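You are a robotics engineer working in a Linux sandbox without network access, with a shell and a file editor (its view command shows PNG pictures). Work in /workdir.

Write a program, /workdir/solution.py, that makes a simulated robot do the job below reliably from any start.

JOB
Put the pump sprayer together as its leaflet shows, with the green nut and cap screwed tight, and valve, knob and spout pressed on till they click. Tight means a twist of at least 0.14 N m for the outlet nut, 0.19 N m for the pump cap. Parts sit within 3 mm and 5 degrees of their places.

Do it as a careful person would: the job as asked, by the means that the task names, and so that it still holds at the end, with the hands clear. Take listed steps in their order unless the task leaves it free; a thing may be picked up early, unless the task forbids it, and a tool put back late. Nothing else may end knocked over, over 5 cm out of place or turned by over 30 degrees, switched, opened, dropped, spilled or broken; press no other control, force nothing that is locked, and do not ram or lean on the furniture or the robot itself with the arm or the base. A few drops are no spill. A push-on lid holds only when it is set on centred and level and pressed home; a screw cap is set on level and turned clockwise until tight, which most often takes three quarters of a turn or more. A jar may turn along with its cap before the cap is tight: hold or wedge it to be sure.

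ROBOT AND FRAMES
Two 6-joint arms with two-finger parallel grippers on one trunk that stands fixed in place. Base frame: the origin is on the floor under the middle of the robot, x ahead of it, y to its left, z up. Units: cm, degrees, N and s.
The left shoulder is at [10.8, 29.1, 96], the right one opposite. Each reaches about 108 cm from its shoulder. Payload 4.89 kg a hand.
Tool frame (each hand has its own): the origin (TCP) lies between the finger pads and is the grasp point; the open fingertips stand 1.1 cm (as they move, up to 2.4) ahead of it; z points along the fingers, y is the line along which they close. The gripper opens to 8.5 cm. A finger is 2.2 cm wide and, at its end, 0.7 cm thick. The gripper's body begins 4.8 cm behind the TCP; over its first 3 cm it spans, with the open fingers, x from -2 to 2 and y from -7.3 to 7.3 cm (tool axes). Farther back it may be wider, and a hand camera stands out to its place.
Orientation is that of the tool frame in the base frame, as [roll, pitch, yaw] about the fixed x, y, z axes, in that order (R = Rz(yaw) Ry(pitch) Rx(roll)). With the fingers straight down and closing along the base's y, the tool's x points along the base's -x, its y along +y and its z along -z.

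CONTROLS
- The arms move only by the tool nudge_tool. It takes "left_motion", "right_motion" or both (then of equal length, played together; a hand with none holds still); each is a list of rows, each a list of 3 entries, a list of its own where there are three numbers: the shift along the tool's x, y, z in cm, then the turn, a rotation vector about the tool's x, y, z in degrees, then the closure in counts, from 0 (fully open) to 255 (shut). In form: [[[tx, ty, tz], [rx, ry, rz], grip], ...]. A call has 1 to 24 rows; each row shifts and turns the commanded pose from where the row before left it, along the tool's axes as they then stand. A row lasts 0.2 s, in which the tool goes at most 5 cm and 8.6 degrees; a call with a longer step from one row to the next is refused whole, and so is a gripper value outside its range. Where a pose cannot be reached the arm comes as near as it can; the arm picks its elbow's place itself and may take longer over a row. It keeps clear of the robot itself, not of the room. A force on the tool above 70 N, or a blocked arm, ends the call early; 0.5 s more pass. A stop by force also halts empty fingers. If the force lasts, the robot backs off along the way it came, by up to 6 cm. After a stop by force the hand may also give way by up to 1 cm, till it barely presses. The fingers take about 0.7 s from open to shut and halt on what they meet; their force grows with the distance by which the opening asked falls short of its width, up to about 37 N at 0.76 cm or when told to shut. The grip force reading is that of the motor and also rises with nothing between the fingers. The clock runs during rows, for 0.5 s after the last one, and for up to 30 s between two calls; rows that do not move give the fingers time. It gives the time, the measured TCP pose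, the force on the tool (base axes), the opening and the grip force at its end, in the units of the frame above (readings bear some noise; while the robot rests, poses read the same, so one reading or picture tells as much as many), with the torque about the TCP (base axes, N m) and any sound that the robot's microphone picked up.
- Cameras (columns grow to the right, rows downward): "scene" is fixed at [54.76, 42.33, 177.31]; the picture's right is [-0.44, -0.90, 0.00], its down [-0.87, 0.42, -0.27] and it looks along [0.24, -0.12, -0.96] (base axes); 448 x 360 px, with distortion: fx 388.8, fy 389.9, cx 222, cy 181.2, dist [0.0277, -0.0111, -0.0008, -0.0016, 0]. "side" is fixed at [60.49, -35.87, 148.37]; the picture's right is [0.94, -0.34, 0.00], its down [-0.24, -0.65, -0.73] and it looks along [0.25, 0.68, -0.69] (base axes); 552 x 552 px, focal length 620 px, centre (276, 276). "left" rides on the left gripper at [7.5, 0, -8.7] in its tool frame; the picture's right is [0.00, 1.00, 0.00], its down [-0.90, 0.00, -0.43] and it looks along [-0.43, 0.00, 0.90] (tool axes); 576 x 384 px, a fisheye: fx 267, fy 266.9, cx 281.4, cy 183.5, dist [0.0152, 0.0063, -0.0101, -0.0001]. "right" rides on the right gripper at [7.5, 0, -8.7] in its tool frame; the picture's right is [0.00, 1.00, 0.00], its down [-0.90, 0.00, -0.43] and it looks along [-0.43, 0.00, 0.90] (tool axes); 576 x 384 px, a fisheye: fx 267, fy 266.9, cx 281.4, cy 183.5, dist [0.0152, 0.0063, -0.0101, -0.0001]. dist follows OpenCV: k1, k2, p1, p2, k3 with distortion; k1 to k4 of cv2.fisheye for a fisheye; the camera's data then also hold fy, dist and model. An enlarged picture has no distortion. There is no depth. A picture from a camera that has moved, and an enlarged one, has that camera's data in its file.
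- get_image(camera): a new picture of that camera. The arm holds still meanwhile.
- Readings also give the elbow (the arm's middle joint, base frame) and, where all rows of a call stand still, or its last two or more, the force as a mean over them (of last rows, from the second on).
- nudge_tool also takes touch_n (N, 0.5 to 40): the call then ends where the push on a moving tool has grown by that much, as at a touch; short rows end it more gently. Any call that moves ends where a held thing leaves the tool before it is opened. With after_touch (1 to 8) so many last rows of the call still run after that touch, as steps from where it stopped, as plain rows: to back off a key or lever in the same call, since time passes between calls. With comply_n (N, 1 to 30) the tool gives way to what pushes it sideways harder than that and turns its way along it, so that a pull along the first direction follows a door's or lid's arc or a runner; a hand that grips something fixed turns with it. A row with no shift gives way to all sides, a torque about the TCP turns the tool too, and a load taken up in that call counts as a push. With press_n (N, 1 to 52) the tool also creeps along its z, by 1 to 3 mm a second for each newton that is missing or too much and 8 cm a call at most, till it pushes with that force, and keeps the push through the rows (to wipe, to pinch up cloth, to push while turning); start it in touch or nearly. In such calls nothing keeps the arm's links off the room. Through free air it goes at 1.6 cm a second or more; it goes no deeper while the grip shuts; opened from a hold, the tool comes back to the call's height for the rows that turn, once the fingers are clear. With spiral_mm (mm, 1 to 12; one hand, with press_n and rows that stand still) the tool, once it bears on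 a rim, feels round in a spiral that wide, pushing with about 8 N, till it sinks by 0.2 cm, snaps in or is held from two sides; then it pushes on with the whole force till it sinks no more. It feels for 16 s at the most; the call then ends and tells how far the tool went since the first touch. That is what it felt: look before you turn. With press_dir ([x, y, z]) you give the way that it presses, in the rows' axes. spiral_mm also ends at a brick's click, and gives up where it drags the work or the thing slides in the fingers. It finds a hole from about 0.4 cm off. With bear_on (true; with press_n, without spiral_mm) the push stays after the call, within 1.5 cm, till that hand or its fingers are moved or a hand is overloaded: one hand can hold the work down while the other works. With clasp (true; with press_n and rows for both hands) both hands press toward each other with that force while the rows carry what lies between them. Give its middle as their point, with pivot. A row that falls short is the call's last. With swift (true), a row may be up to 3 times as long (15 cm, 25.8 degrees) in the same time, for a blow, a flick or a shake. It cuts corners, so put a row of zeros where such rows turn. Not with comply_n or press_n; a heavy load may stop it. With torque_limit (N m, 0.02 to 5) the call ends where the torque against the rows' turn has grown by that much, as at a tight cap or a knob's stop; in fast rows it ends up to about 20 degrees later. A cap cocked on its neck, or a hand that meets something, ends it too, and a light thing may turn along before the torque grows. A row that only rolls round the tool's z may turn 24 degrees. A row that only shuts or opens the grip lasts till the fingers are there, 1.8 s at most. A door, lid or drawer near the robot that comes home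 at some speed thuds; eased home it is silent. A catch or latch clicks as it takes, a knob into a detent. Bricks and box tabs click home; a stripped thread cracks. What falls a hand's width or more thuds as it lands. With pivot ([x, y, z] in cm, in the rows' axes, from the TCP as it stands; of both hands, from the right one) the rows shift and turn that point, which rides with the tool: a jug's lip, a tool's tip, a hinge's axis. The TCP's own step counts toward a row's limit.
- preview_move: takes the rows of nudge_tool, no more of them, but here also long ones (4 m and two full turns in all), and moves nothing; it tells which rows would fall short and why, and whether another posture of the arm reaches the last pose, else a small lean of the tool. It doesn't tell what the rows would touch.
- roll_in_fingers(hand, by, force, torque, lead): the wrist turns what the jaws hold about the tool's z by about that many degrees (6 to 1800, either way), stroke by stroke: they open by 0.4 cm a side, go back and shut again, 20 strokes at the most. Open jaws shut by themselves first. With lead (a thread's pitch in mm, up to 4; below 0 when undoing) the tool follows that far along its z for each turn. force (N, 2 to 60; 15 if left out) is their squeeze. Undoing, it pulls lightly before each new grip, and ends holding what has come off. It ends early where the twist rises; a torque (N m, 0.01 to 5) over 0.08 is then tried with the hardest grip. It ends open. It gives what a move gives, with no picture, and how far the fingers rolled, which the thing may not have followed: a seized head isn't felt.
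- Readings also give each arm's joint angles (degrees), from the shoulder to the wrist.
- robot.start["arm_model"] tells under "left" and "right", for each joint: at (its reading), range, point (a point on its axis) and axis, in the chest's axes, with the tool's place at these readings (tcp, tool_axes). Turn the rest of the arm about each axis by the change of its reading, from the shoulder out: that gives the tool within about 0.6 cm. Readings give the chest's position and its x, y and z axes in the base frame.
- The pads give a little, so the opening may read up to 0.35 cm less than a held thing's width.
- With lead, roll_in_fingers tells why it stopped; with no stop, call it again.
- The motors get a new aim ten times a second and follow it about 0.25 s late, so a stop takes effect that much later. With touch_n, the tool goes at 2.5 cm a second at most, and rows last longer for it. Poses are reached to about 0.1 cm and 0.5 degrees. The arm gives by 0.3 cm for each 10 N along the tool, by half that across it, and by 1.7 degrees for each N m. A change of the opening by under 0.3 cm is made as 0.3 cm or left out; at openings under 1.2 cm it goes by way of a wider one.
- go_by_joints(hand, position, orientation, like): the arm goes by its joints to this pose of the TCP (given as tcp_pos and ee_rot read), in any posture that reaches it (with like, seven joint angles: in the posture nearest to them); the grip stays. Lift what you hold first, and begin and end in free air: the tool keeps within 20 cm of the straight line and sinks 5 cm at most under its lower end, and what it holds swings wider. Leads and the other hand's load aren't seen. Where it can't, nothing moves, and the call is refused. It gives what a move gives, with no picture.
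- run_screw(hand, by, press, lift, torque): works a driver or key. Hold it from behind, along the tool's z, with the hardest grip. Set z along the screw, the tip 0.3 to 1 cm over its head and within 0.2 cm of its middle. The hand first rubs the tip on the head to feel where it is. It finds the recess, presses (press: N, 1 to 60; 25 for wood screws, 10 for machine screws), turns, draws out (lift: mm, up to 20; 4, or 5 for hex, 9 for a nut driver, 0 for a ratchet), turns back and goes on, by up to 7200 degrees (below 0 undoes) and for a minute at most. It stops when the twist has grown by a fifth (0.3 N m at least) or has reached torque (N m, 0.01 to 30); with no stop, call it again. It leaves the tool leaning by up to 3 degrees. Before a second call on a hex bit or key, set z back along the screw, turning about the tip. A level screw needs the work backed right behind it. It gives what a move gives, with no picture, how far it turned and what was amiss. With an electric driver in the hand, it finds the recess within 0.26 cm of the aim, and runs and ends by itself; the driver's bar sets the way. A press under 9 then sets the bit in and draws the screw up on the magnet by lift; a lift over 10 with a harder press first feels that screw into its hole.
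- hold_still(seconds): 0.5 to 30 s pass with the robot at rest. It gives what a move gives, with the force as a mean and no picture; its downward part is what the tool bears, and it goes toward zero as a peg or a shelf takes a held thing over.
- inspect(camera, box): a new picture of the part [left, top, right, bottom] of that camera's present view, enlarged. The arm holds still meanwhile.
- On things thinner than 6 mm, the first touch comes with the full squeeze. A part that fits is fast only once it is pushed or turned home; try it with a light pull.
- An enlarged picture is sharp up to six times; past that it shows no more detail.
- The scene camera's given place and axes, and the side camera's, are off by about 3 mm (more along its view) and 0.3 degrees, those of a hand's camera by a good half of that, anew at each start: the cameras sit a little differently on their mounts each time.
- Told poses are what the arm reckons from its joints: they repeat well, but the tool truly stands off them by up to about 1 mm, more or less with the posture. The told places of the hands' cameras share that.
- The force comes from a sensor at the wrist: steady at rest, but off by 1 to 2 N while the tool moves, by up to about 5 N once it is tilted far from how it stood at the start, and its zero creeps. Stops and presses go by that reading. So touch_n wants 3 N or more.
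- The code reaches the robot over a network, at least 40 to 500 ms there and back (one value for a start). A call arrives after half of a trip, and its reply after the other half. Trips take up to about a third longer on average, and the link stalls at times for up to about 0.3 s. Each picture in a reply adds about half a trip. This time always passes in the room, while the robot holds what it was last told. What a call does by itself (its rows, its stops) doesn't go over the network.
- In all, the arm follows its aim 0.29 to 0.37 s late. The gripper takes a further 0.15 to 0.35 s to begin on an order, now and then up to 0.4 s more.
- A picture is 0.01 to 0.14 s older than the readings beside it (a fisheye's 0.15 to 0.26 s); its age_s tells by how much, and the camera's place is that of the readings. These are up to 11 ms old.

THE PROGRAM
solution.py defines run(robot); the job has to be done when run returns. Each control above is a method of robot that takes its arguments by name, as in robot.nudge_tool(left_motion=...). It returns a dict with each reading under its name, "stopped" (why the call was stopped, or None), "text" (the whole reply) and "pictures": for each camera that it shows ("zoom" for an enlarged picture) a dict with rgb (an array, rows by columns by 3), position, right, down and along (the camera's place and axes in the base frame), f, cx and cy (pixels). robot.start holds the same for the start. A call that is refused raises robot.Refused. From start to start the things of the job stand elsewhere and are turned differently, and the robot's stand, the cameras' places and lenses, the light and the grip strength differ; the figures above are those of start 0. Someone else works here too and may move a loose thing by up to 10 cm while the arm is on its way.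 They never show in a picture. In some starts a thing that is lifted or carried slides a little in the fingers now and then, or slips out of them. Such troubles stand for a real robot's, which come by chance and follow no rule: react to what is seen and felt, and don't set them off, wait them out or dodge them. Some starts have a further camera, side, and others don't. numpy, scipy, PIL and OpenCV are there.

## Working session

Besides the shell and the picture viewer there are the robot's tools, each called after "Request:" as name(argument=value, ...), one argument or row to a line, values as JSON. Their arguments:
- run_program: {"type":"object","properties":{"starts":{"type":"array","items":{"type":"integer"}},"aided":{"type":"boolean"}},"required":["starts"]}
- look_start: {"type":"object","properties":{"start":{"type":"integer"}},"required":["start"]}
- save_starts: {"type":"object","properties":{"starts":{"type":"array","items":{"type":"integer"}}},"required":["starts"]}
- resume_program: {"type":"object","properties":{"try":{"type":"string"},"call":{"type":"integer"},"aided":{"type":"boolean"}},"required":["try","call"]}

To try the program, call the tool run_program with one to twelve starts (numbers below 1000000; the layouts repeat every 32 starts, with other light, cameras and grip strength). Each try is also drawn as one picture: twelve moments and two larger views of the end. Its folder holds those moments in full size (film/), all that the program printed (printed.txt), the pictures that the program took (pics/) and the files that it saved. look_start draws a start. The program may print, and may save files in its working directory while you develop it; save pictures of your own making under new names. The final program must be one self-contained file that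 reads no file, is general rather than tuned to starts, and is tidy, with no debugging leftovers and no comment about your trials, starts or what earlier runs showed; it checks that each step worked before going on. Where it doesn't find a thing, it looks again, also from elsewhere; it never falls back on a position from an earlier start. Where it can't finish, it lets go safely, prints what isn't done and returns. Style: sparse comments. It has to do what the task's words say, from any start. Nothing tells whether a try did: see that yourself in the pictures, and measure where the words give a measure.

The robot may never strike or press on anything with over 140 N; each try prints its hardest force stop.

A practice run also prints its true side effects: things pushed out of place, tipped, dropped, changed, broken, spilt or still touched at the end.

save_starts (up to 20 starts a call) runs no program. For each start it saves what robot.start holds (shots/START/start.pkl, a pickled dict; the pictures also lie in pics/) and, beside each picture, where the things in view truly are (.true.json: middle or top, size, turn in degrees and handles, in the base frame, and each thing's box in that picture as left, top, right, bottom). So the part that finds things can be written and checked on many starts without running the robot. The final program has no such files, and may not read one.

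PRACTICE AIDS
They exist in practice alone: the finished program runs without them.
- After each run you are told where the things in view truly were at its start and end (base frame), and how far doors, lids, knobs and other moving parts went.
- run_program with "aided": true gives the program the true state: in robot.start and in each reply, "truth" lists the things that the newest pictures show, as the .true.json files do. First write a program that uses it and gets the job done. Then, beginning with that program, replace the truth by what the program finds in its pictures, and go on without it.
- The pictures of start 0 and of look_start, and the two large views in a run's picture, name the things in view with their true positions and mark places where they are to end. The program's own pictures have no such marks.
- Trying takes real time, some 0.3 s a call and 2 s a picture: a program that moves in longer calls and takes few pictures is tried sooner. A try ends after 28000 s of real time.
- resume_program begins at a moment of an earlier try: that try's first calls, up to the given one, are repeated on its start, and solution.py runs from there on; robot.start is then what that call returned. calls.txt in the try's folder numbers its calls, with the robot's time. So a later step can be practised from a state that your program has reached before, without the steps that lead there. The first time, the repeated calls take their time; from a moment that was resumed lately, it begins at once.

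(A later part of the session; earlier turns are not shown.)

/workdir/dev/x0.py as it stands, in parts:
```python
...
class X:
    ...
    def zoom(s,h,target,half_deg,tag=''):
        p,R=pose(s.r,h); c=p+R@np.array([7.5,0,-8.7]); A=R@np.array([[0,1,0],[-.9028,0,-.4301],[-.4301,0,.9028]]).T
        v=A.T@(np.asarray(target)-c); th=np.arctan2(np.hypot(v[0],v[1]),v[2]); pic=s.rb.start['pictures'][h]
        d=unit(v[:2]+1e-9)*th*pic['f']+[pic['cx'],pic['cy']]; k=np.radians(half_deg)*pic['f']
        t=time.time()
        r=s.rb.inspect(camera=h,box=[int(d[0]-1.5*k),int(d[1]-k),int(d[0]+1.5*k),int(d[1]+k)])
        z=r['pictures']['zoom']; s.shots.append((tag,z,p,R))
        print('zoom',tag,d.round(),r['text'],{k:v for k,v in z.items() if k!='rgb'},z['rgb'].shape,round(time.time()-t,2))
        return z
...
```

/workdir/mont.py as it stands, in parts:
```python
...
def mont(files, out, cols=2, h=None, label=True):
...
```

View /workdir/tmp/a.png

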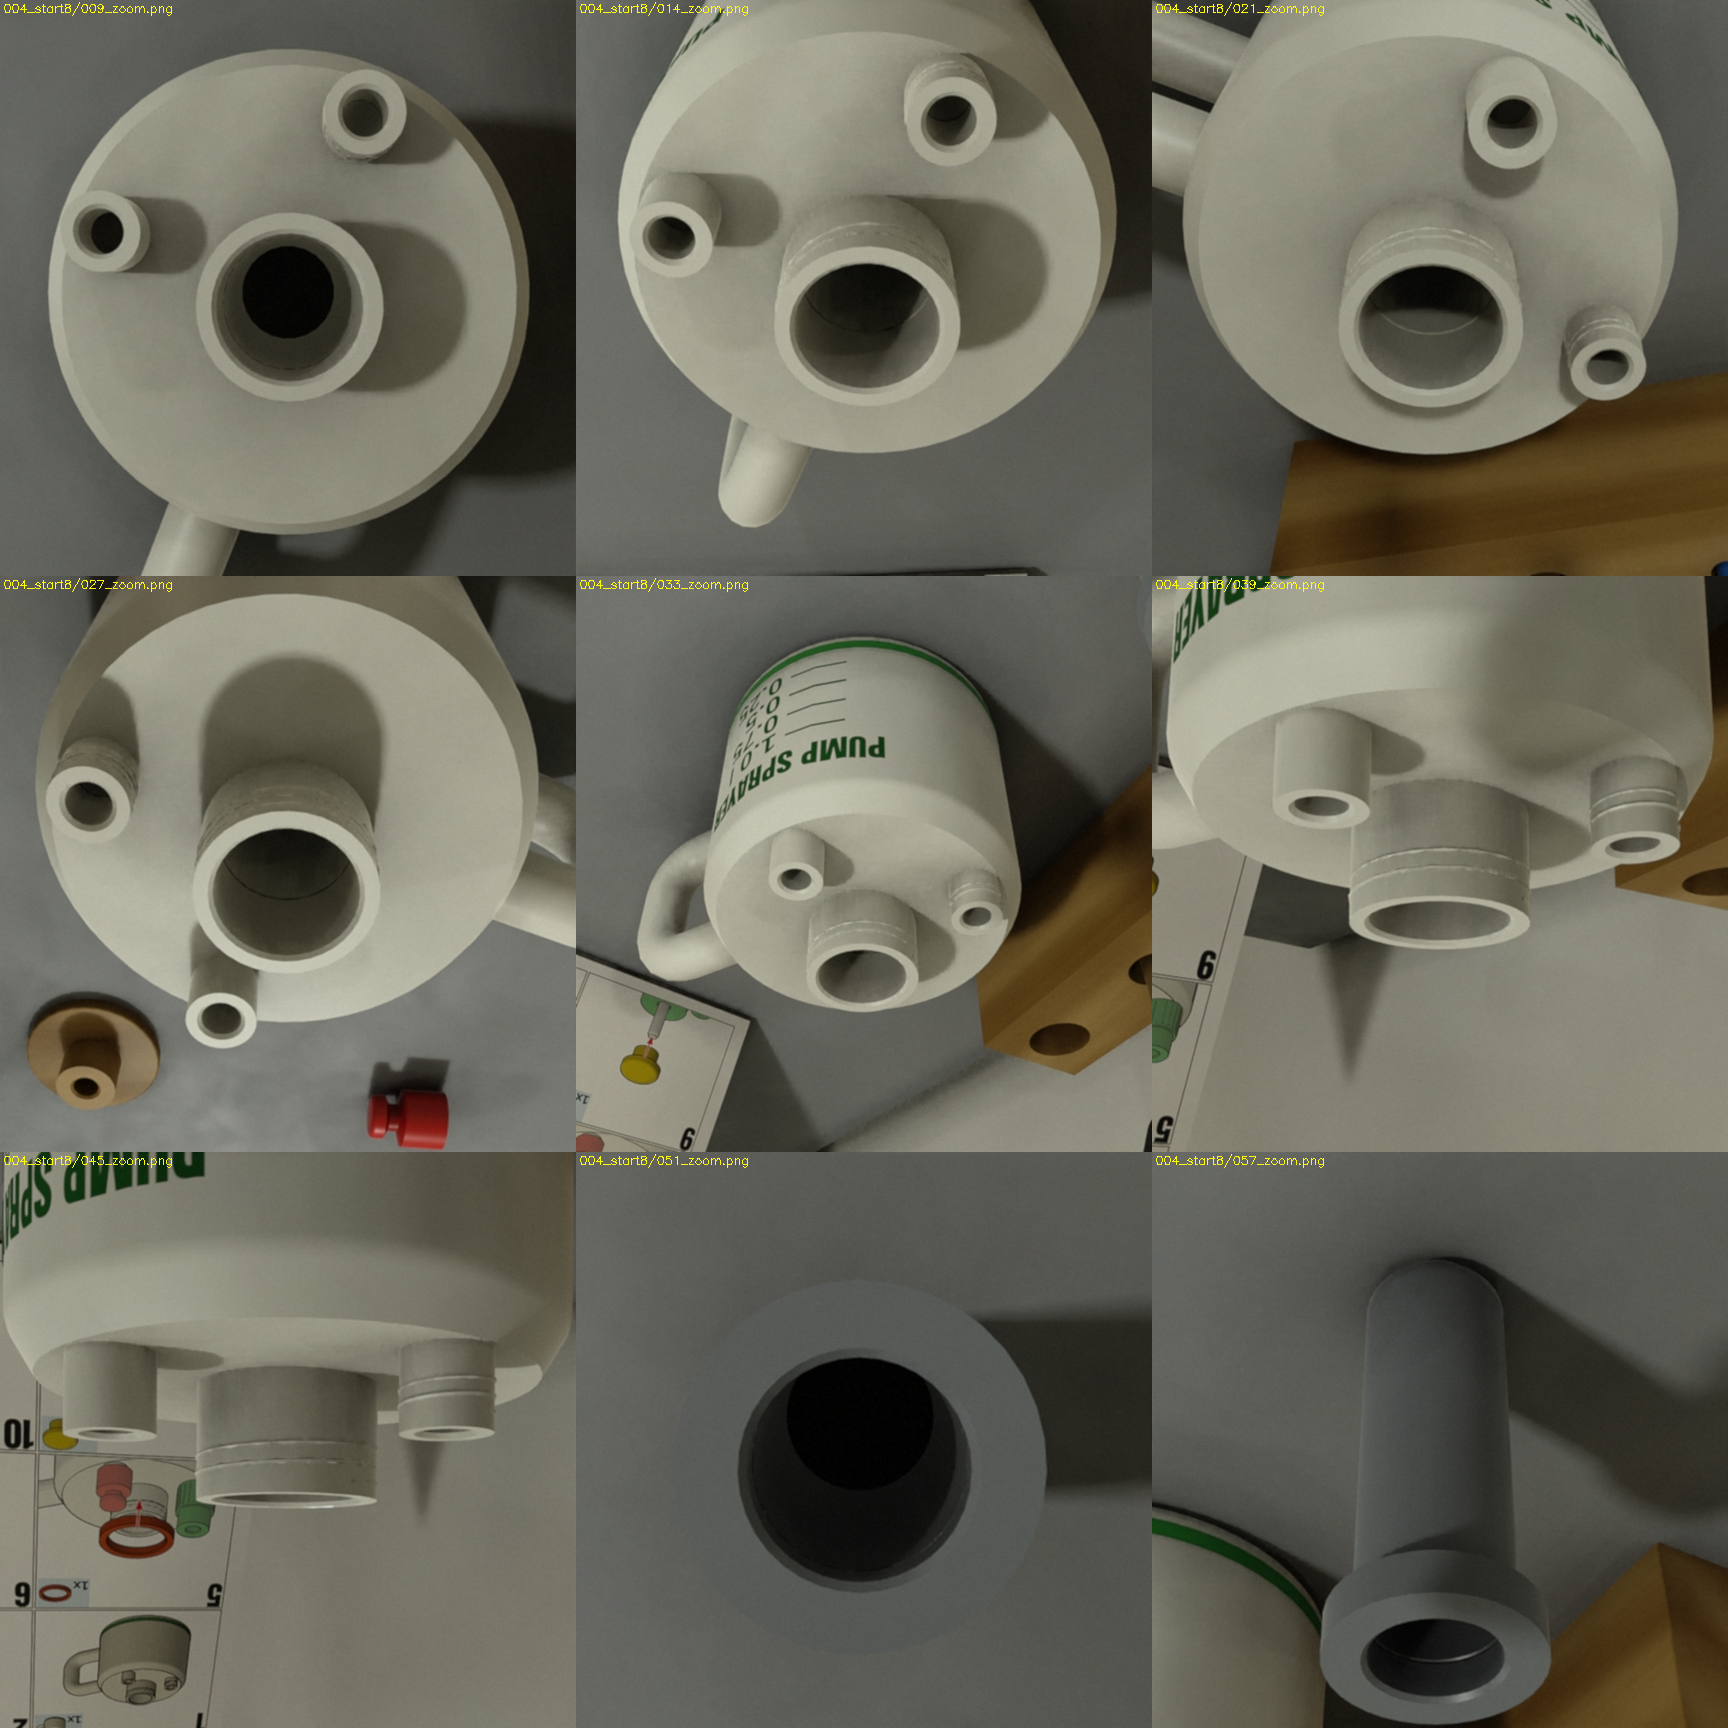

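View /workdir/tmp/b.png

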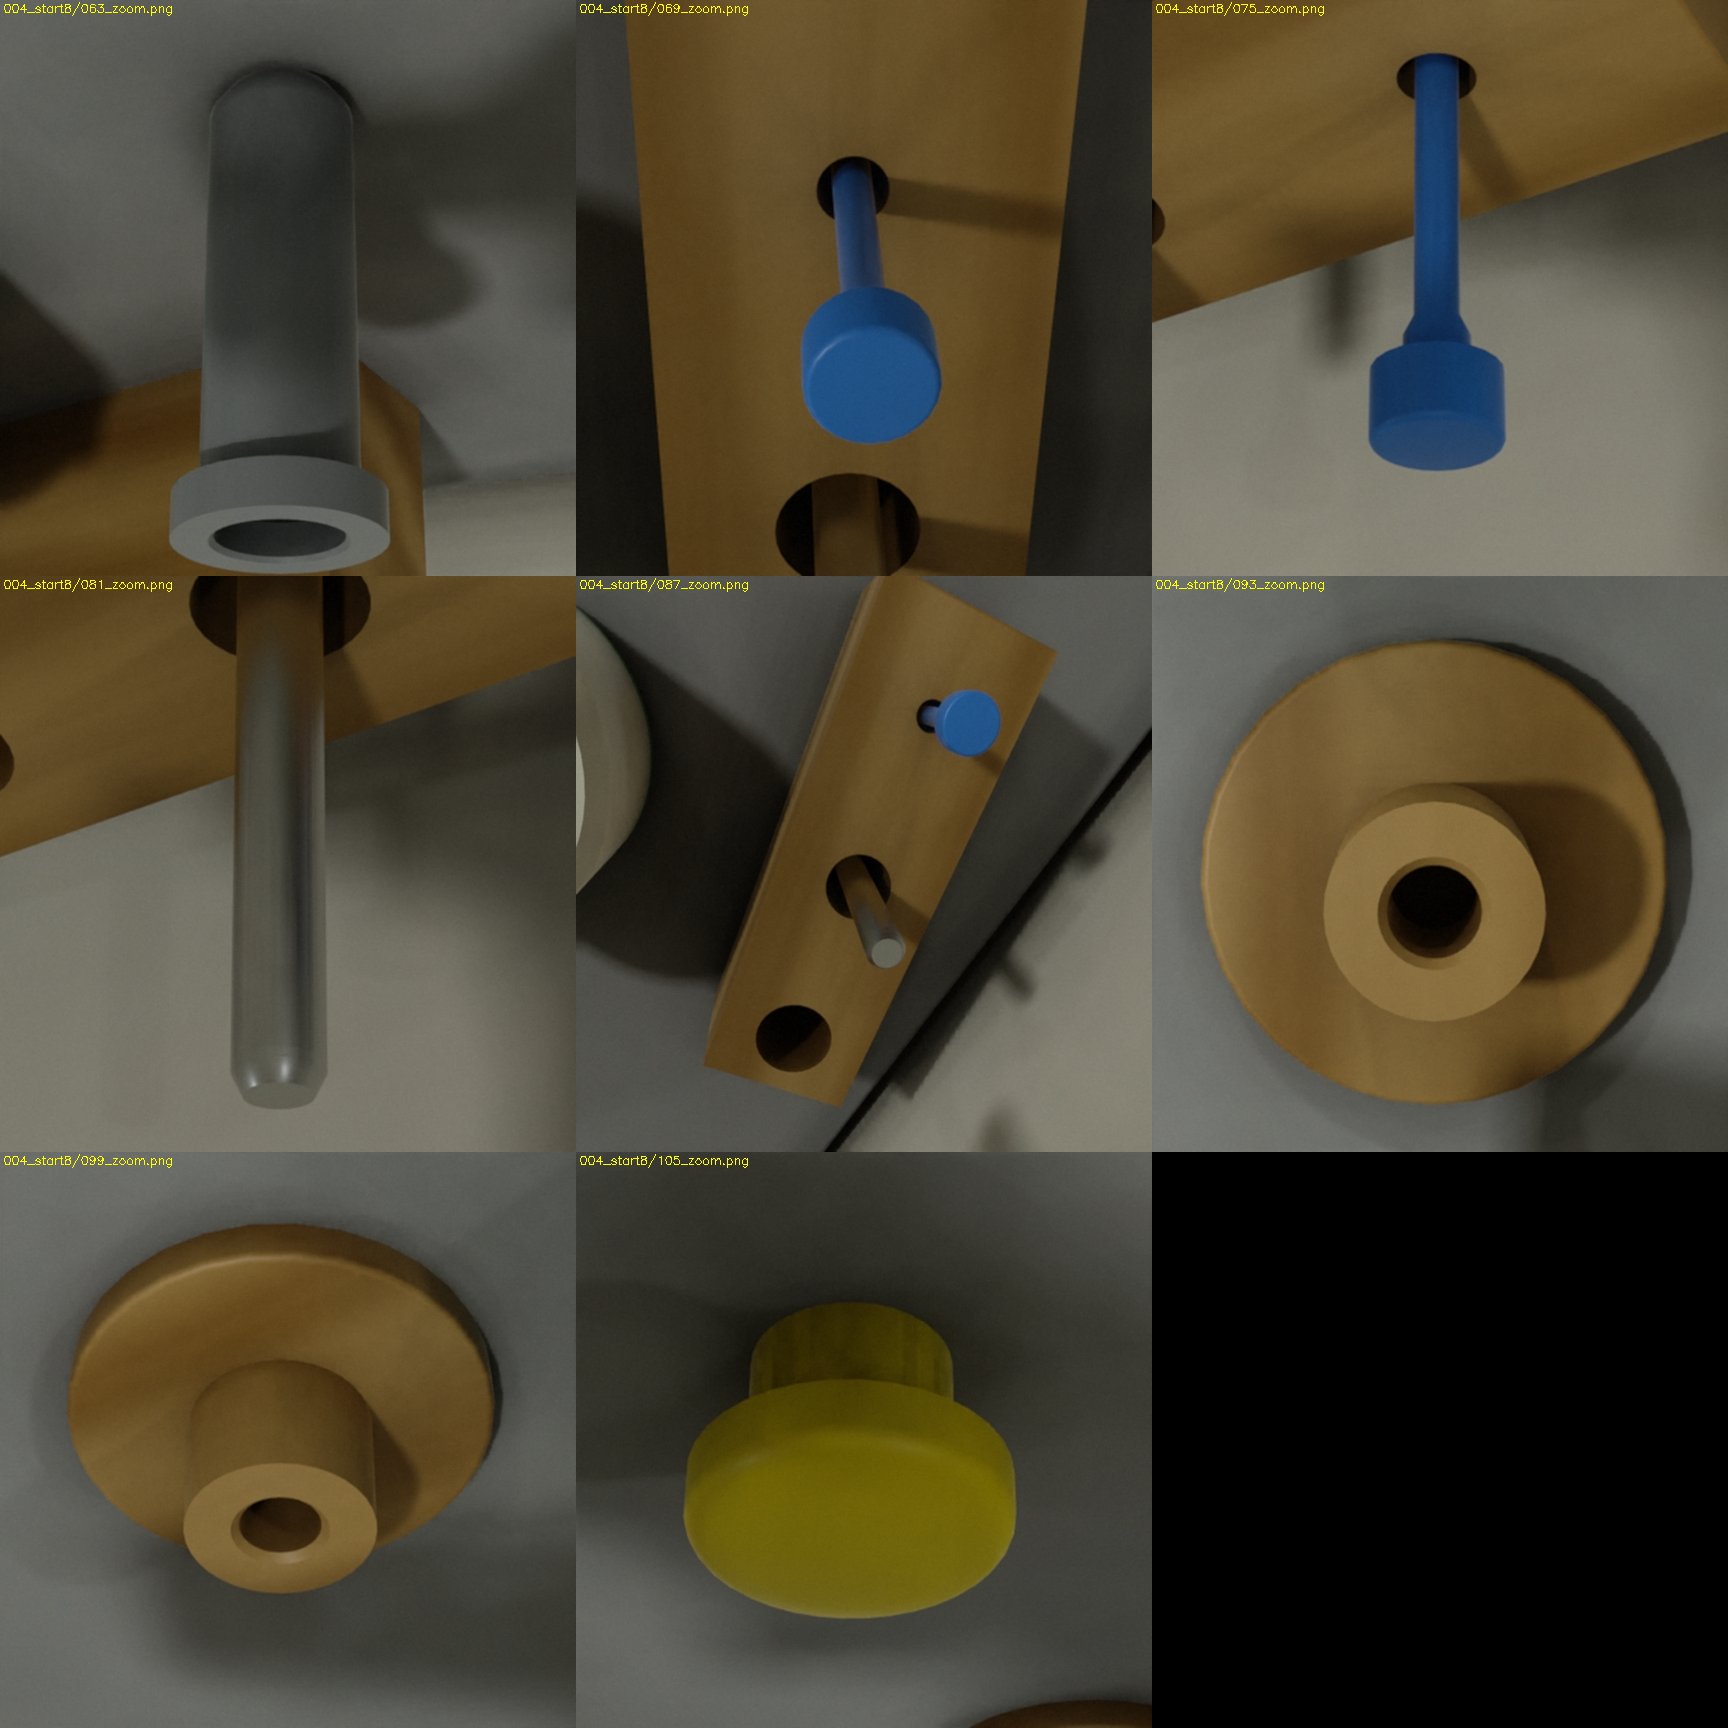

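```bash
cd /workdir; cat > dev/util.py <<'EOF'
import numpy as np, cv2, pickle, json, glob
def load(i):
    s=pickle.load(open(f'/workdir/shots/{i}/start.pkl','rb')); T={}
    for f in glob.glob(f'/workdir/shots/{i}/pics/*.true.json'):
        for t in json.load(open(f))['things']: T[t['name']]=t
    return s,T
def proj(pic,P):
    d=np.asarray(P,float)-pic['position']; x=d@pic['right']; y=d@pic['down']; z=d@pic['along']
    a,b=x/z,y/z; k=pic.get('dist')
    if pic.get('model')=='fisheye':
        r=np.hypot(x,y)+1e-9; t=np.arctan2(r,z); td=t*(1+k[0]*t**2+k[1]*t**4+k[2]*t**6+k[3]*t**8); a,b=x/r*td,y/r*td
    elif k is not None:
        r2=a*a+b*b; g=1+k[0]*r2+k[1]*r2**2+k[4]*r2**3
        a,b=a*g+2*k[2]*a*b+k[3]*(r2+2*a*a), b*g+k[2]*(r2+2*b*b)+2*k[3]*a*b
    return np.stack([pic['f']*a+pic['cx'],pic.get('fy',pic['f'])*b+pic['cy']],-1)
EOF
cat > tmp/t.py <<'EOF'
import sys; sys.path[:0]=['/workdir','/workdir/dev']
from util import *; from mont import mont
rest={0:(77.2,24.3,0),1:(67.2,19.3,0),2:(62.2,29.3,0),3:(72.2,19.3,0),5:(62.2,19.3,0),6:(67.2,19.3,0),8:(72.2,29.3,0),9:(67.2,24.3,0),11:(67.2,29.3,0),13:(72.2,24.3,0),14:(57.6,-23.3,-45),15:(67.2,24.3,0)}
ims=[]
for i,(x0,y0,a) in rest.items():
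    s,T=load(i); pic=s['pictures']['scene']
    u,v=np.meshgrid(np.arange(55,-40,-.22),np.arange(75,-25,-.22))
    c,sn=np.cos(np.radians(a)),np.sin(np.radians(a))
    P=np.stack([x0+c*v-sn*u,y0+sn*v+c*u,u*0+72],-1); uv=proj(pic,P).astype(np.float32)
    im=cv2.remap(pic['rgb'][...,::-1].copy(),uv[...,0],uv[...,1],cv2.INTER_CUBIC)
    for g in range(-40,80,10):
        cv2.line(im,(int((55-g)/.22),0),(int((55-g)/.22),6),(0,255,255)); cv2.putText(im,str(g),(int((55-g)/.22),16),0,.3,(0,255,255))
        cv2.line(im,(0,int((75-g)/.22)),(6,int((75-g)/.22)),(0,255,255)); cv2.putText(im,str(g),(8,int((75-g)/.22)),0,.3,(0,255,255))
    ims.append(im)
mont(ims,'tmp/a.png',4)
EOF
python3 tmp/t.py
```

```text
(no output)
```

View /workdir/tmp/a.png

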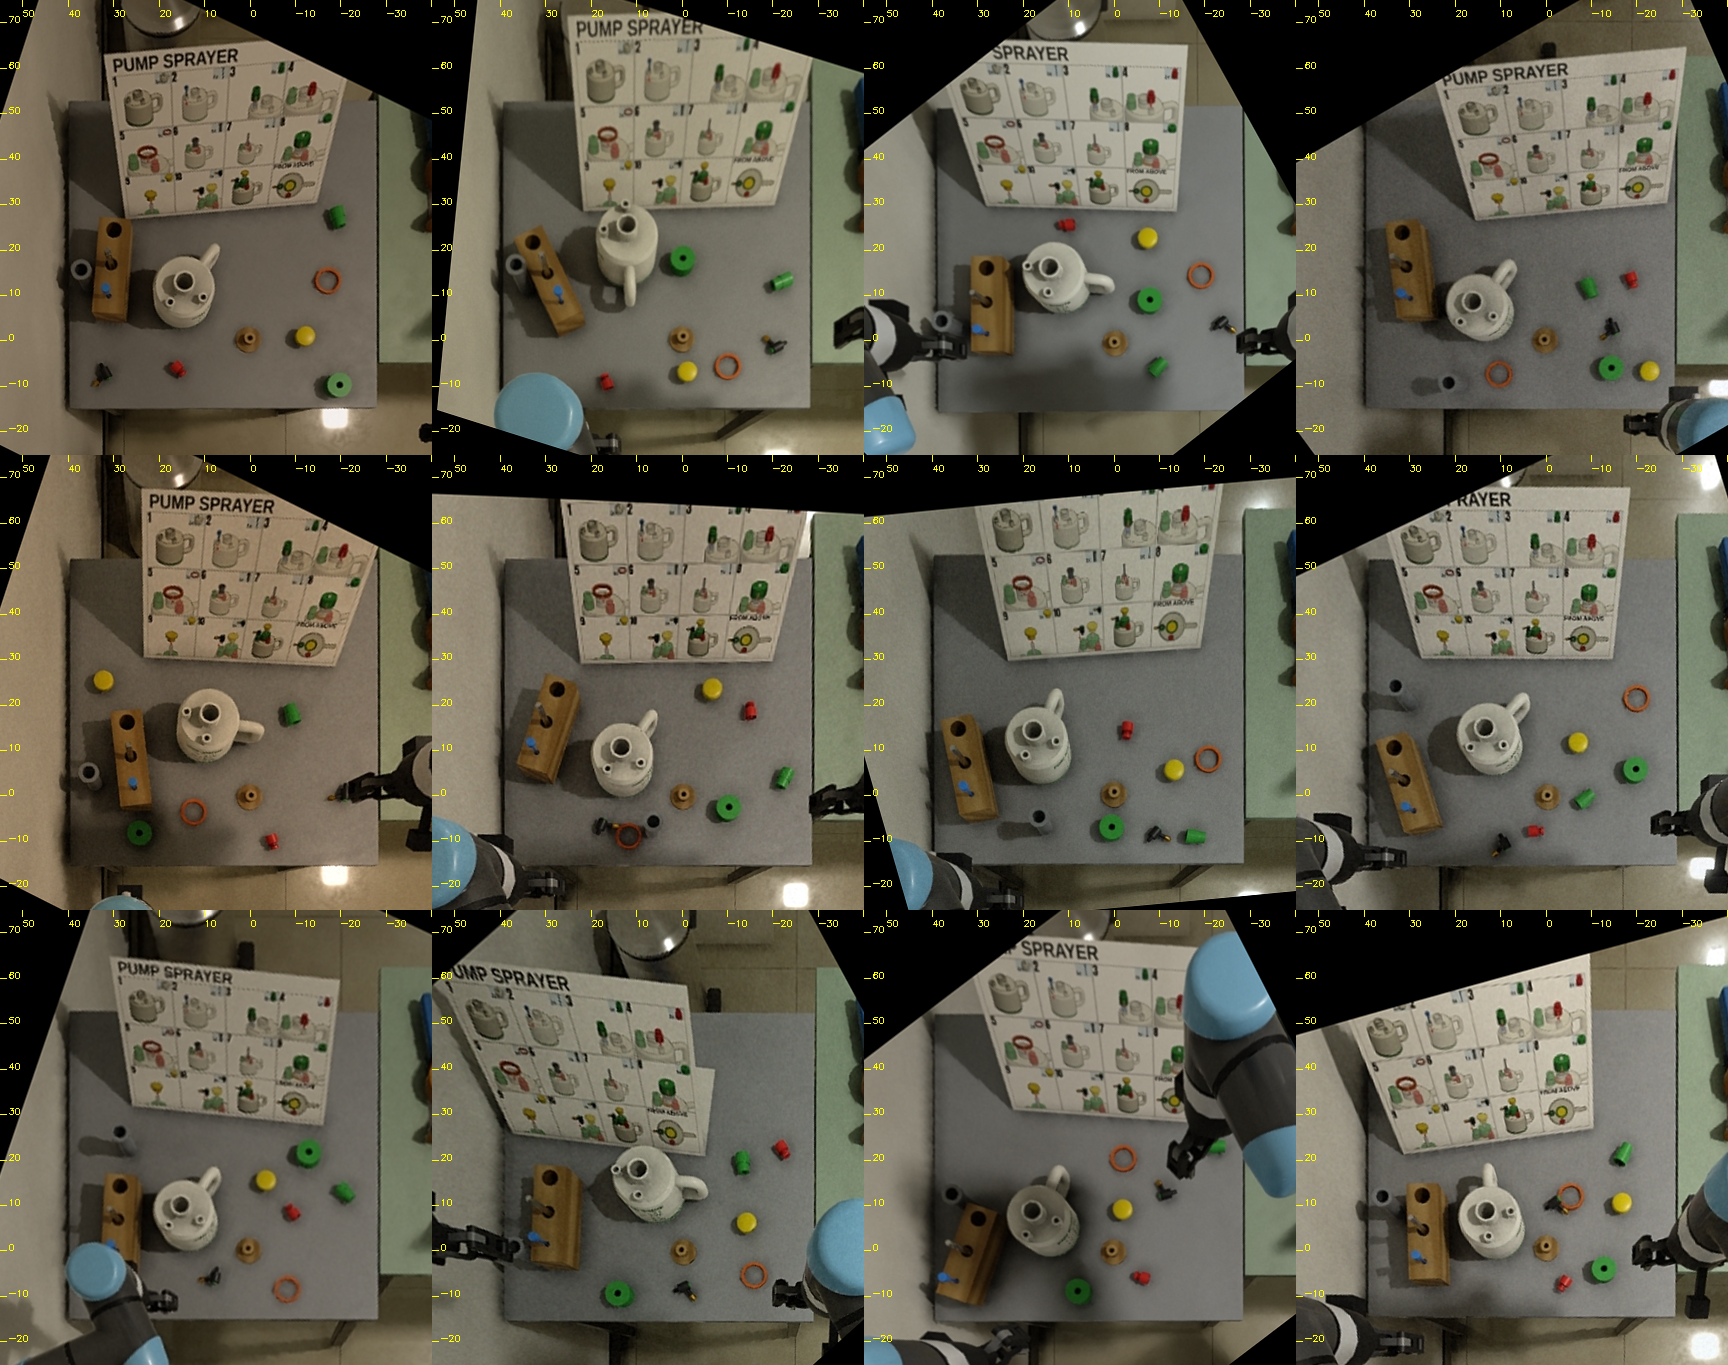

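```bash
cd /workdir; cat > dev/meas.py <<'EOF'
import numpy as np, cv2, pickle
from scipy.spatial.transform import Rotation as Rot
from scipy.optimize import least_squares
from scipy.ndimage import map_coordinates, gaussian_filter1d
class V:
    def __init__(s,pic):
        s.pic=pic; s.rgb=pic['rgb'].astype(np.float32); s.p0=np.array(pic['position'],float)
        A=np.column_stack([pic['right'],pic['down'],pic['along']]); u,_,vt=np.linalg.svd(A); s.A0=u@vt; s.fix(np.zeros(6))
    def fix(s,d): s.p=s.p0+s.A0@d[:3]; s.A=s.A0@Rot.from_rotvec(np.radians(d[3:])).as_matrix()
    def proj(s,P):
        c=(P-s.p)@s.A; return c[...,:2]/c[...,2:]*s.pic['f']+[s.pic['cx'],s.pic['cy']]
N=72; ANG=np.arange(N)*2*np.pi/N
def ring(r,z,x=0,y=0): return np.stack([x+r*np.cos(ANG),y+r*np.sin(ANG),z+0*ANG],1)
def lathe(prof,x=0,y=0): return [np.vstack([ring(*a,x,y),ring(*b,x,y)]) for a,b in zip(prof,prof[1:]) if abs(b[1]-a[1])>1e-6]
def outline(v,solids,discs,step=5):
    out=[]; hulls=[]
    for S in solids+discs:
        uv=v.proj(S); idx=cv2.convexHull(uv.astype(np.float32),returnPoints=False)[:,0]; hulls.append((uv,idx))
    for k,(uv,idx) in enumerate(hulls):
        a,b=uv[idx],uv[np.roll(idx,-1)]; L=np.linalg.norm(b-a,axis=1); cs=np.r_[0,np.cumsum(L)]
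        s=np.arange(step/2,cs[-1],step); e=np.searchsorted(cs,s)-1; t=(s-cs[e])/L[e]
        p=a[e]+t[:,None]*(b-a)[e]; d=(b-a)[e]/L[e,None]; n=np.stack([d[:,1],-d[:,0]],1); n*=np.sign(((p-uv.mean(0))*n).sum(1))[:,None]
        for j in range(len(s)):
            if k<len(solids) and any(cv2.pointPolygonTest(h[0][h[1]].astype(np.float32),tuple(map(float,p[j]+n[j]*.7)),False)>0 for h in hulls[:len(solids)]): continue
            out.append((k,idx[e[j]],np.roll(idx,-1)[e[j]],t[j],*p[j],*n[j]))
    return np.array(out)
def edges(v,o,L):
    s=np.arange(-L-2,L+2.01,.5); P=o[:,None,4:6]+s[None,:,None]*o[:,None,6:8]
    pr=np.stack([map_coordinates(v.rgb[...,c],[P[...,1],P[...,0]],order=1,mode='nearest') for c in range(3)],-1)
    g=np.linalg.norm(gaussian_filter1d(pr,1.6,axis=1,order=1),axis=-1); w=g*np.exp(-.5*(s/L*1.0)**2); w[:,:4]=0; w[:,-4:]=0
    i=w.argmax(1).clip(1,len(s)-2); r=np.arange(len(o)); a,b,c=g[r,i-1],g[r,i],g[r,i+1]
    off=s[i]+.5*np.clip(.5*(a-c)/np.minimum(a-2*b+c,-1e-6),-1,1)
    ok=(b>.8)&(b>=a)&(b>=c)&(o[:,4]>5)&(o[:,5]>5)&(o[:,4]<570)&(o[:,5]<570)
    return off,ok,b
def fit(items,par,free,Ls=(20,12,8,5,3,2,2),prior={}):
    par=dict(par)
    def setp(x):
        p=dict(par); p.update(zip(free,x)); return p
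    def cam(v,p): v.fix(np.array([p.get('c%d'%i,0) for i in range(6)])+np.array([p.get('v%s_%d'%(getattr(v,'id',''),i),0) for i in range(6)]))
    for L in Ls:
        obs=[]
        for v,fn in items:
            cam(v,par); so,di=fn(par); o=outline(v,so,di); off,ok,g=edges(v,o,L); o=o[ok]; obs.append((o,o[:,4:6]+off[ok,None]*o[:,6:8],np.sqrt(np.minimum(g[ok]/4,1))))
        def res(x):
            p=setp(x); R=[]
            for (v,fn),(o,tg,w) in zip(items,obs):
                cam(v,p); so,di=fn(p); S=so+di; st=np.r_[0,np.cumsum([len(a) for a in S])]; uv=v.proj(np.vstack(S)); k=st[o[:,0].astype(int)]
                q=uv[k+o[:,1].astype(int)]*(1-o[:,3:4])+uv[k+o[:,2].astype(int)]*o[:,3:4]; R.append(((q-tg)*o[:,6:8]).sum(1)*w)
            R.append([(p[k]-par[k])*.3 for k in free]); R.append([(p[k]-m)/sd*.3 for k,(m,sd) in prior.items()])
            return np.concatenate(R)
        r=least_squares(res,[par[k] for k in free],loss='cauchy',f_scale=max(L/6,.4),max_nfev=15); par=setp(r.x)
    print('median resid',np.median(np.abs(r.fun)).round(3),len(r.fun)); print({k:round(float(par[k]),3) for k in free})
    ims=[]
    for v,fn in items:
        cam(v,par); so,di=fn(par); im=v.pic['rgb'][...,::-1].copy()
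        for p in outline(v,so,di): cv2.circle(im,(int(p[4]*16),int(p[5]*16)),10,(255,0,255),-1,cv2.LINE_AA,4)
        ims.append(im)
    return par,ims
def place(S,p,R): return [s@R.T+p for s in S]
def Rz(a): return Rot.from_euler('z',a,degrees=True).as_matrix()
EOF
cat > tmp/t.py <<'EOF'
import sys; sys.path[:0]=['/workdir','/workdir/dev']
from meas import *; from mont import mont
sh=pickle.load(open('runs/004_start8/shots.pkl','rb'))
vs=[V(s[1]) for s in sh]
for i,v in enumerate(vs): v.id=i
def tank(p):
    d=[ring(p['nr'],p['nz']),ring(p['ni'],p['nz']),ring(p['or'],p['oz'],-p['ox']),ring(p['oi'],p['oz'],-p['ox']),ring(p['vr'],p['vz'],p['vx'],-p['vy']),ring(p['vi'],p['vz'],p['vx'],-p['vy']),ring(p['tr'],p['tz'])]
    s=lathe([(6.2,.3),(p['R'],p['sz'])])
    o=np.array([p['x'],p['y'],72]); R=Rz(p['yaw'])
    return place(s,o,R),place(d,o,R)
par=dict(x=80.5,y=44.78,yaw=-21,nr=2.07,ni=1.63,nz=13,ox=4.5,oz=11.9,oi=.6,vr=.95,vi=.6,vx=0,vy=4.4,vz=11.9,tr=5.55,tz=10.1,R=6.2,sz=9,**{'or':.95},**{'c%d'%i:0 for i in range(6)})
items=[(v,tank) for v in vs[:7]]
cf=['c%d'%i for i in range(6)]
pr={k:(0,.2) for k in cf}
par,ims=fit(items,par,['x','y','yaw','oz','vz','tz','ox','vy']+cf,Ls=(14,10,6),prior=pr)
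vf=['v%d_%d'%(j,i) for j in range(7) for i in range(3)]
par.update({k:0 for k in vf}); pr.update({k:(0,.01) for k in vf})
par,ims=fit(items,par,[k for k in par if k not in('nz',)],Ls=(6,4,3,2,2),prior=pr)
pickle.dump(par,open('tmp/tankpar.pkl','wb'))
mont(ims[:4]+ims[5:],'tmp/a.png',3)
EOF
time python3 tmp/t.py
```

```text
median resid 1.084 4464
{'x': 80.591, 'y': 44.911, 'yaw': -20.712, 'oz': 11.899, 'vz': 11.897, 'tz': 10.384, 'ox': 4.548, 'vy': 4.604, 'c0': 0.079, 'c1': -0.083, 'c2': 0.559, 'c3': 0.392, 'c4': 0.258, 'c5': -0.257}
median resid 0.156 3564
{'x': 80.592, 'y': 44.909, 'yaw': -21.437, 'nr': 2.051, 'ni': 1.604, 'ox': 4.601, 'oz': 11.998, 'oi': 0.506, 'vr': 0.906, 'vi': 0.509, 'vx': 0.006, 'vy': 4.609, 'vz': 11.969, 'tr': 5.599, 'tz': 10.4, 'R': 6.207, 'sz': 9.286, 'or': 0.904, 'c0': 0.085, 'c1': -0.114, 'c2': 0.365, 'c3': 0.211, 'c4': 0.202, 'c5': -0.067, 'v0_0': 0.0, 'v0_1': -0.011, 'v0_2': -0.042, 'v1_0': -0.001, 'v1_1': 0.009, 'v1_2': -0.002, 'v2_0': 0.005, 'v2_1': 0.008, 'v2_2': -0.06, 'v3_0': 0.001, 'v3_1': -0.004, 'v3_2': 0.02, 'v4_0': 0.005, 'v4_1': 0.014, 'v4_2': -0.013, 'v5_0': -0.042, 'v5_1': -0.015, 'v5_2': 0.007, 'v6_0': -0.029, 'v6_1': -0.079, 'v6_2': 0.039}
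real	0m8.077s
user	0m13.459s
sys	0m0.281s
```

View /workdir/tmp/a.png

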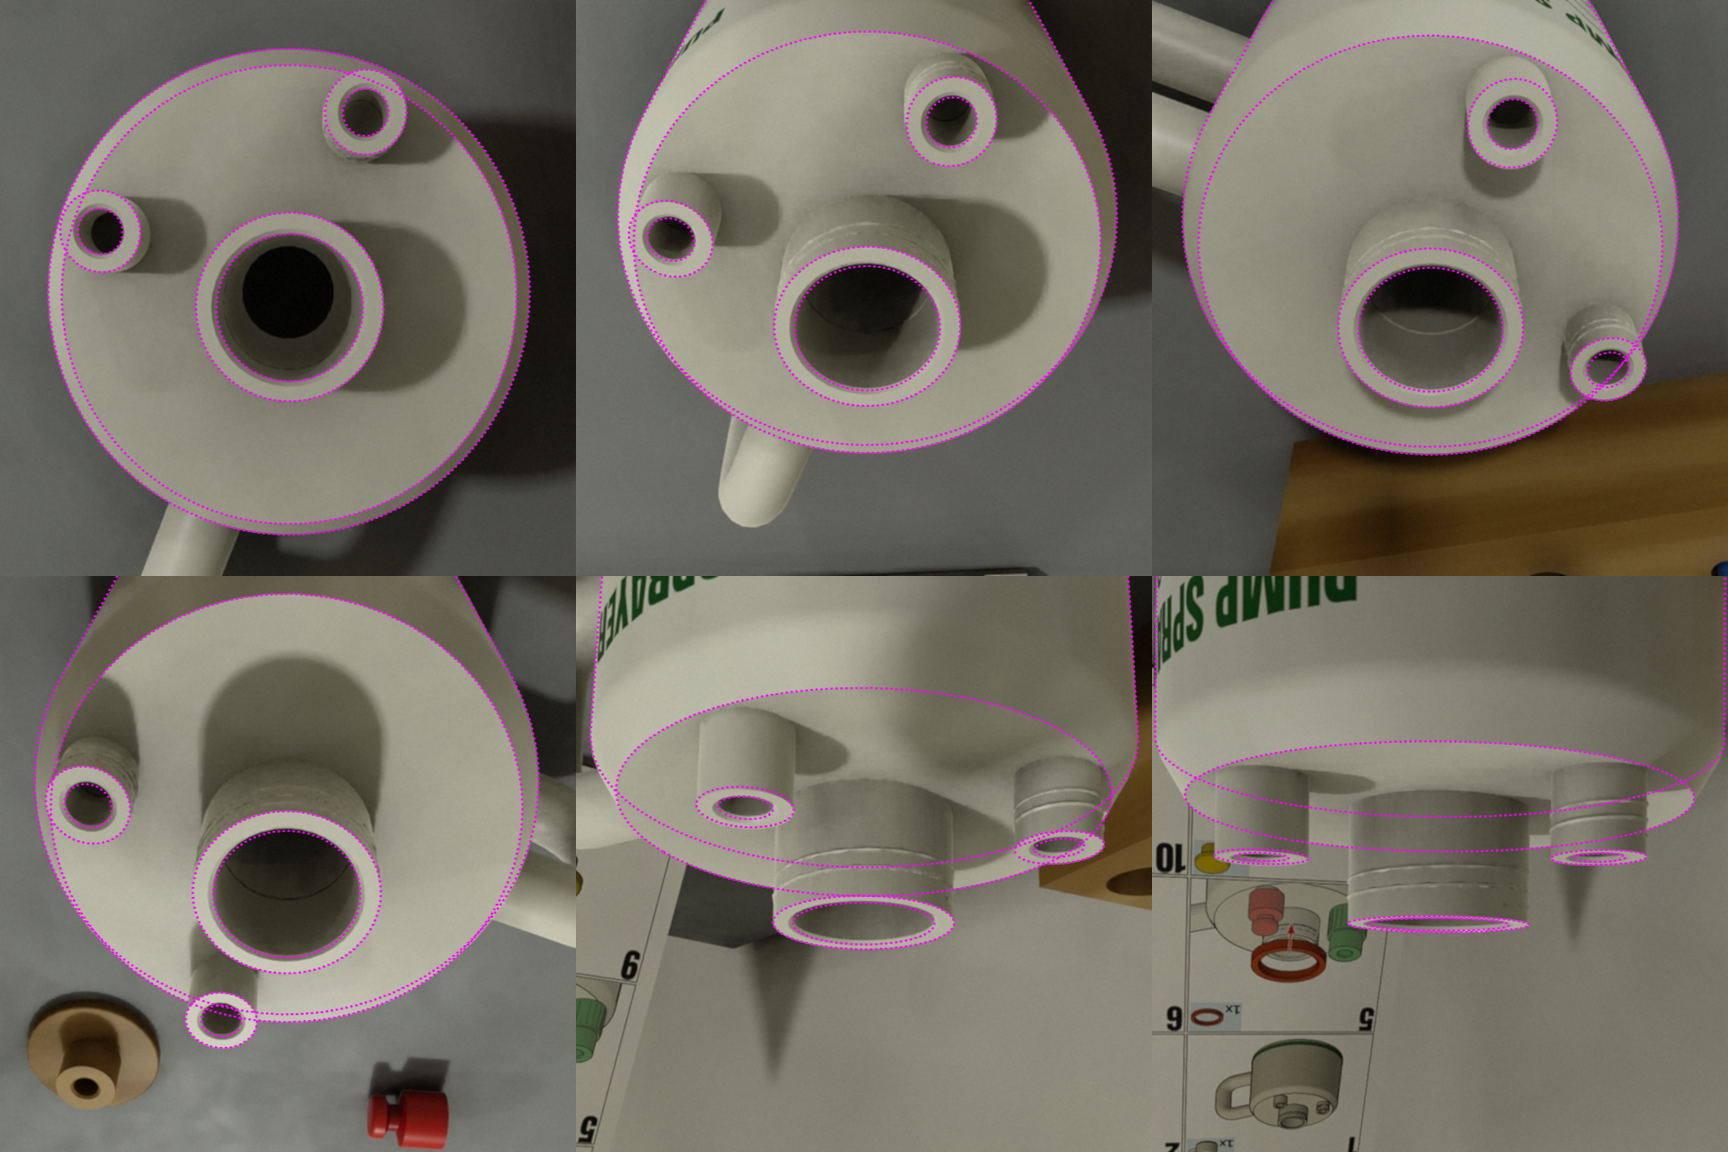

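```bash
cd /workdir; cat > tmp/t.py <<'EOF'
import sys; sys.path[:0]=['/workdir','/workdir/dev']
from meas import *; from mont import mont
sh=pickle.load(open('runs/004_start8/shots.pkl','rb')); vs=[V(s[1]) for s in sh]
ws=[V(s[1]) for s in pickle.load(open('runs/003_start8/shots.pkl','rb'))]
tp=pickle.load(open('tmp/tankpar.pkl','rb')); C={k:tp[k] for k in tp if k[0]=='c'}
out=[]
def do(name,views,fn,par,fixed=(),Ls=(25,14,8,5,3,2,2),first=('x','y')):
    print(name); par=dict(par,**C)
    it=[(v,fn) for v in views]
    par,ims=fit(it,par,list(first),Ls=Ls[:3])
    par,ims=fit(it,par,[k for k in par if k not in C and k not in fixed],Ls=Ls[1:]); out.extend(ims); return par
def up(s,d,p,z=72): o=np.array([p['x'],p['y'],z]); return place(s,o,np.eye(3)),place(d,o,np.eye(3))
def lie(s,d,p,z):
    R=Rz(p['yaw'])@Rot.from_euler('x',p.get('tilt',90),degrees=True).as_matrix()@Rz(p.get('roll',0)); o=np.array([p['x'],p['y'],z]); return place(s,o,R),place(d,o,R)
do('barrel',vs[7:10],lambda p:up(lathe([(p['r'],0.1),(p['r'],p['h1']),(p['R'],p['h1']),(p['R'],p['h'])]),[ring(p['R'],p['h']),ring(p['ri'],p['h'])],p),dict(x=64.9,y=44.3,r=1.5,R=2.05,h1=8.9,h=9.9,ri=1.25))
do('tube',vs[10:12],lambda p:up(lathe([(p['r'],7.6),(p['r'],p['h0']),(p['r2'],p['h2']),(p['r2'],p['h1']),(p['R'],p['h1']),(p['R'],p['h']-.1),(p['R']-.1,p['h'])]),[ring(p['hr'],p['hz'])],p),dict(x=70.1,y=58.2,r=.3,r2=.45,R=.85,h0=11.2,h2=11.5,h1=12,h=13,hr=.6,hz=7.5))
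do('plunger',vs[12:14],lambda p:up(lathe([(p['r'],7.5),(p['r'],p['h1']),(p['R'],p['h'])]),[ring(p['R'],p['h']),ring(p['hr'],7.5)],p),dict(x=76.4,y=59.5,r=.55,R=.4,h1=14.5,h=14.9,hr=1.25))
do('rest',vs[14:16],lambda p:up(lathe([(p['R'],0),(p['R'],p['h1']),(p['r'],p['h1']),(p['r'],p['h'])]),[ring(p['r'],p['h']),ring(p['ri'],p['h']),ring(p['rb'],p['h']-.1)],p),dict(x=72.2,y=29.3,R=2.8,r=1.2,h1=.6,h=2.4,ri=.62,rb=.5))
do('knob',[vs[16],ws[3]],lambda p:up(lathe([(p['r'],0),(p['r'],p['h1']),(p['R'],p['h1']),(p['R'],p['h2']),(p['r2'],p['h'])]),[],p),dict(x=76.9,y=16.4,R=2.1,r=1.35,h1=2,h2=2.8,h=3,r2=1.8),fixed=['h'])
do('cap',[ws[4]],lambda p:up(lathe([(p['R'],0),(p['R'],p['h'])]),[ring(p['R'],p['h']),ring(p['ri'],p['h']),ring(p['rb'],p['h']-.1)],p),dict(x=64.5,y=29.8,R=2.55,h=3.1,ri=.72,rb=.62))
do('ring',[ws[5]],lambda p:up(lathe([(p['R'],0),(p['R'],p['h'])]),[ring(p['R'],p['h']),ring(p['ri'],p['h'])],p),dict(x=79.8,y=8.7,R=2.8,h=.8,ri=2.25))
do('nut',[ws[1]],lambda p:lie(lathe([(p['R'],-p['L']),(p['R'],p['h1']),(p['r'],p['h1']),(p['r'],p['L'])]),[],p,73.42),dict(x=62.8,y=11.7,yaw=-7,R=1.42,r=1.17,h1=.3,L=2),first=('x','y','yaw'))
do('valve',[ws[2]],lambda p:lie(lathe([(p['R'],-1.6),(p['R'],p['h1']),(p['r'],p['h1']),(p['r'],p['h2']),(p['r2'],p['h2']),(p['r2'],p['h3']),(p['r3'],p['h4'])]),[],p,73.25),dict(x=85.6,y=26.4,yaw=-95,R=1.25,r=.6,h1=.3,h2=.85,r2=.95,h3=1.45,r3=.8,h4=1.6),first=('x','y','yaw'))
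mont(out,'tmp/a.png',5,380)
EOF
time python3 tmp/t.py
```

```text
barrel
median resid 1.462 1254
{'x': 64.983, 'y': 44.328}
median resid 0.291 651
{'x': 64.979, 'y': 44.35, 'r': 1.521, 'R': 2.028, 'h1': 8.995, 'h': 9.896, 'ri': 1.214}
tube
median resid 1.054 409
{'x': 70.062, 'y': 58.336}
median resid 0.179 237
{'x': 70.048, 'y': 58.323, 'r': 0.297, 'r2': 0.427, 'R': 0.843, 'h0': 11.21, 'h2': 11.499, 'h1': 12.007, 'h': 13.016, 'hr': 0.543, 'hz': 7.511}
plunger
median resid 1.202 371
{'x': 76.489, 'y': 59.603}
median resid 0.166 323
{'x': 76.45, 'y': 59.612, 'r': 0.597, 'R': 0.441, 'h1': 14.595, 'h': 14.889, 'hr': 1.267}
rest
median resid 1.03 877
{'x': 72.284, 'y': 29.372}
median resid 0.297 561
{'x': 72.287, 'y': 29.351, 'R': 2.778, 'r': 1.197, 'h1': 0.569, 'h': 2.425, 'ri': 0.509, 'rb': 0.51}
knob
median resid 1.567 389
{'x': 76.98, 'y': 16.514}
median resid 0.205 304
{'x': 76.997, 'y': 16.542, 'R': 2.079, 'r': 1.373, 'h1': 1.76, 'h2': 2.567, 'r2': 1.404}
cap
median resid 2.42 412
{'x': 64.624, 'y': 29.926}
median resid 0.159 381
{'x': 64.595, 'y': 29.976, 'R': 2.591, 'h': 3.148, 'ri': 0.64, 'rb': 0.668}
ring
median resid 0.641 494
{'x': 79.935, 'y': 8.773}
median resid 0.12 362
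{'x': 79.946, 'y': 8.778, 'R': 2.8, 'h': 0.75, 'ri': 2.147}
nut
median resid 1.296 131
{'x': 62.782, 'y': 11.809, 'yaw': -7.708}
median resid 0.094 112
{'x': 62.801, 'y': 11.812, 'yaw': -6.721, 'R': 1.451, 'r': 1.232, 'h1': 0.353, 'L': 1.98}
valve
median resid 0.511 121
{'x': 85.696, 'y': 26.553, 'yaw': -95.567}
median resid 0.083 114
{'x': 85.691, 'y': 26.554, 'yaw': -95.505, 'R': 1.243, 'r': 0.601, 'h1': 0.193, 'h2': 0.98, 'r2': 0.943, 'h3': 1.458, 'r3': 0.814, 'h4': 1.579}
real	0m3.393s
user	0m3.453s
sys	0m0.152s
```

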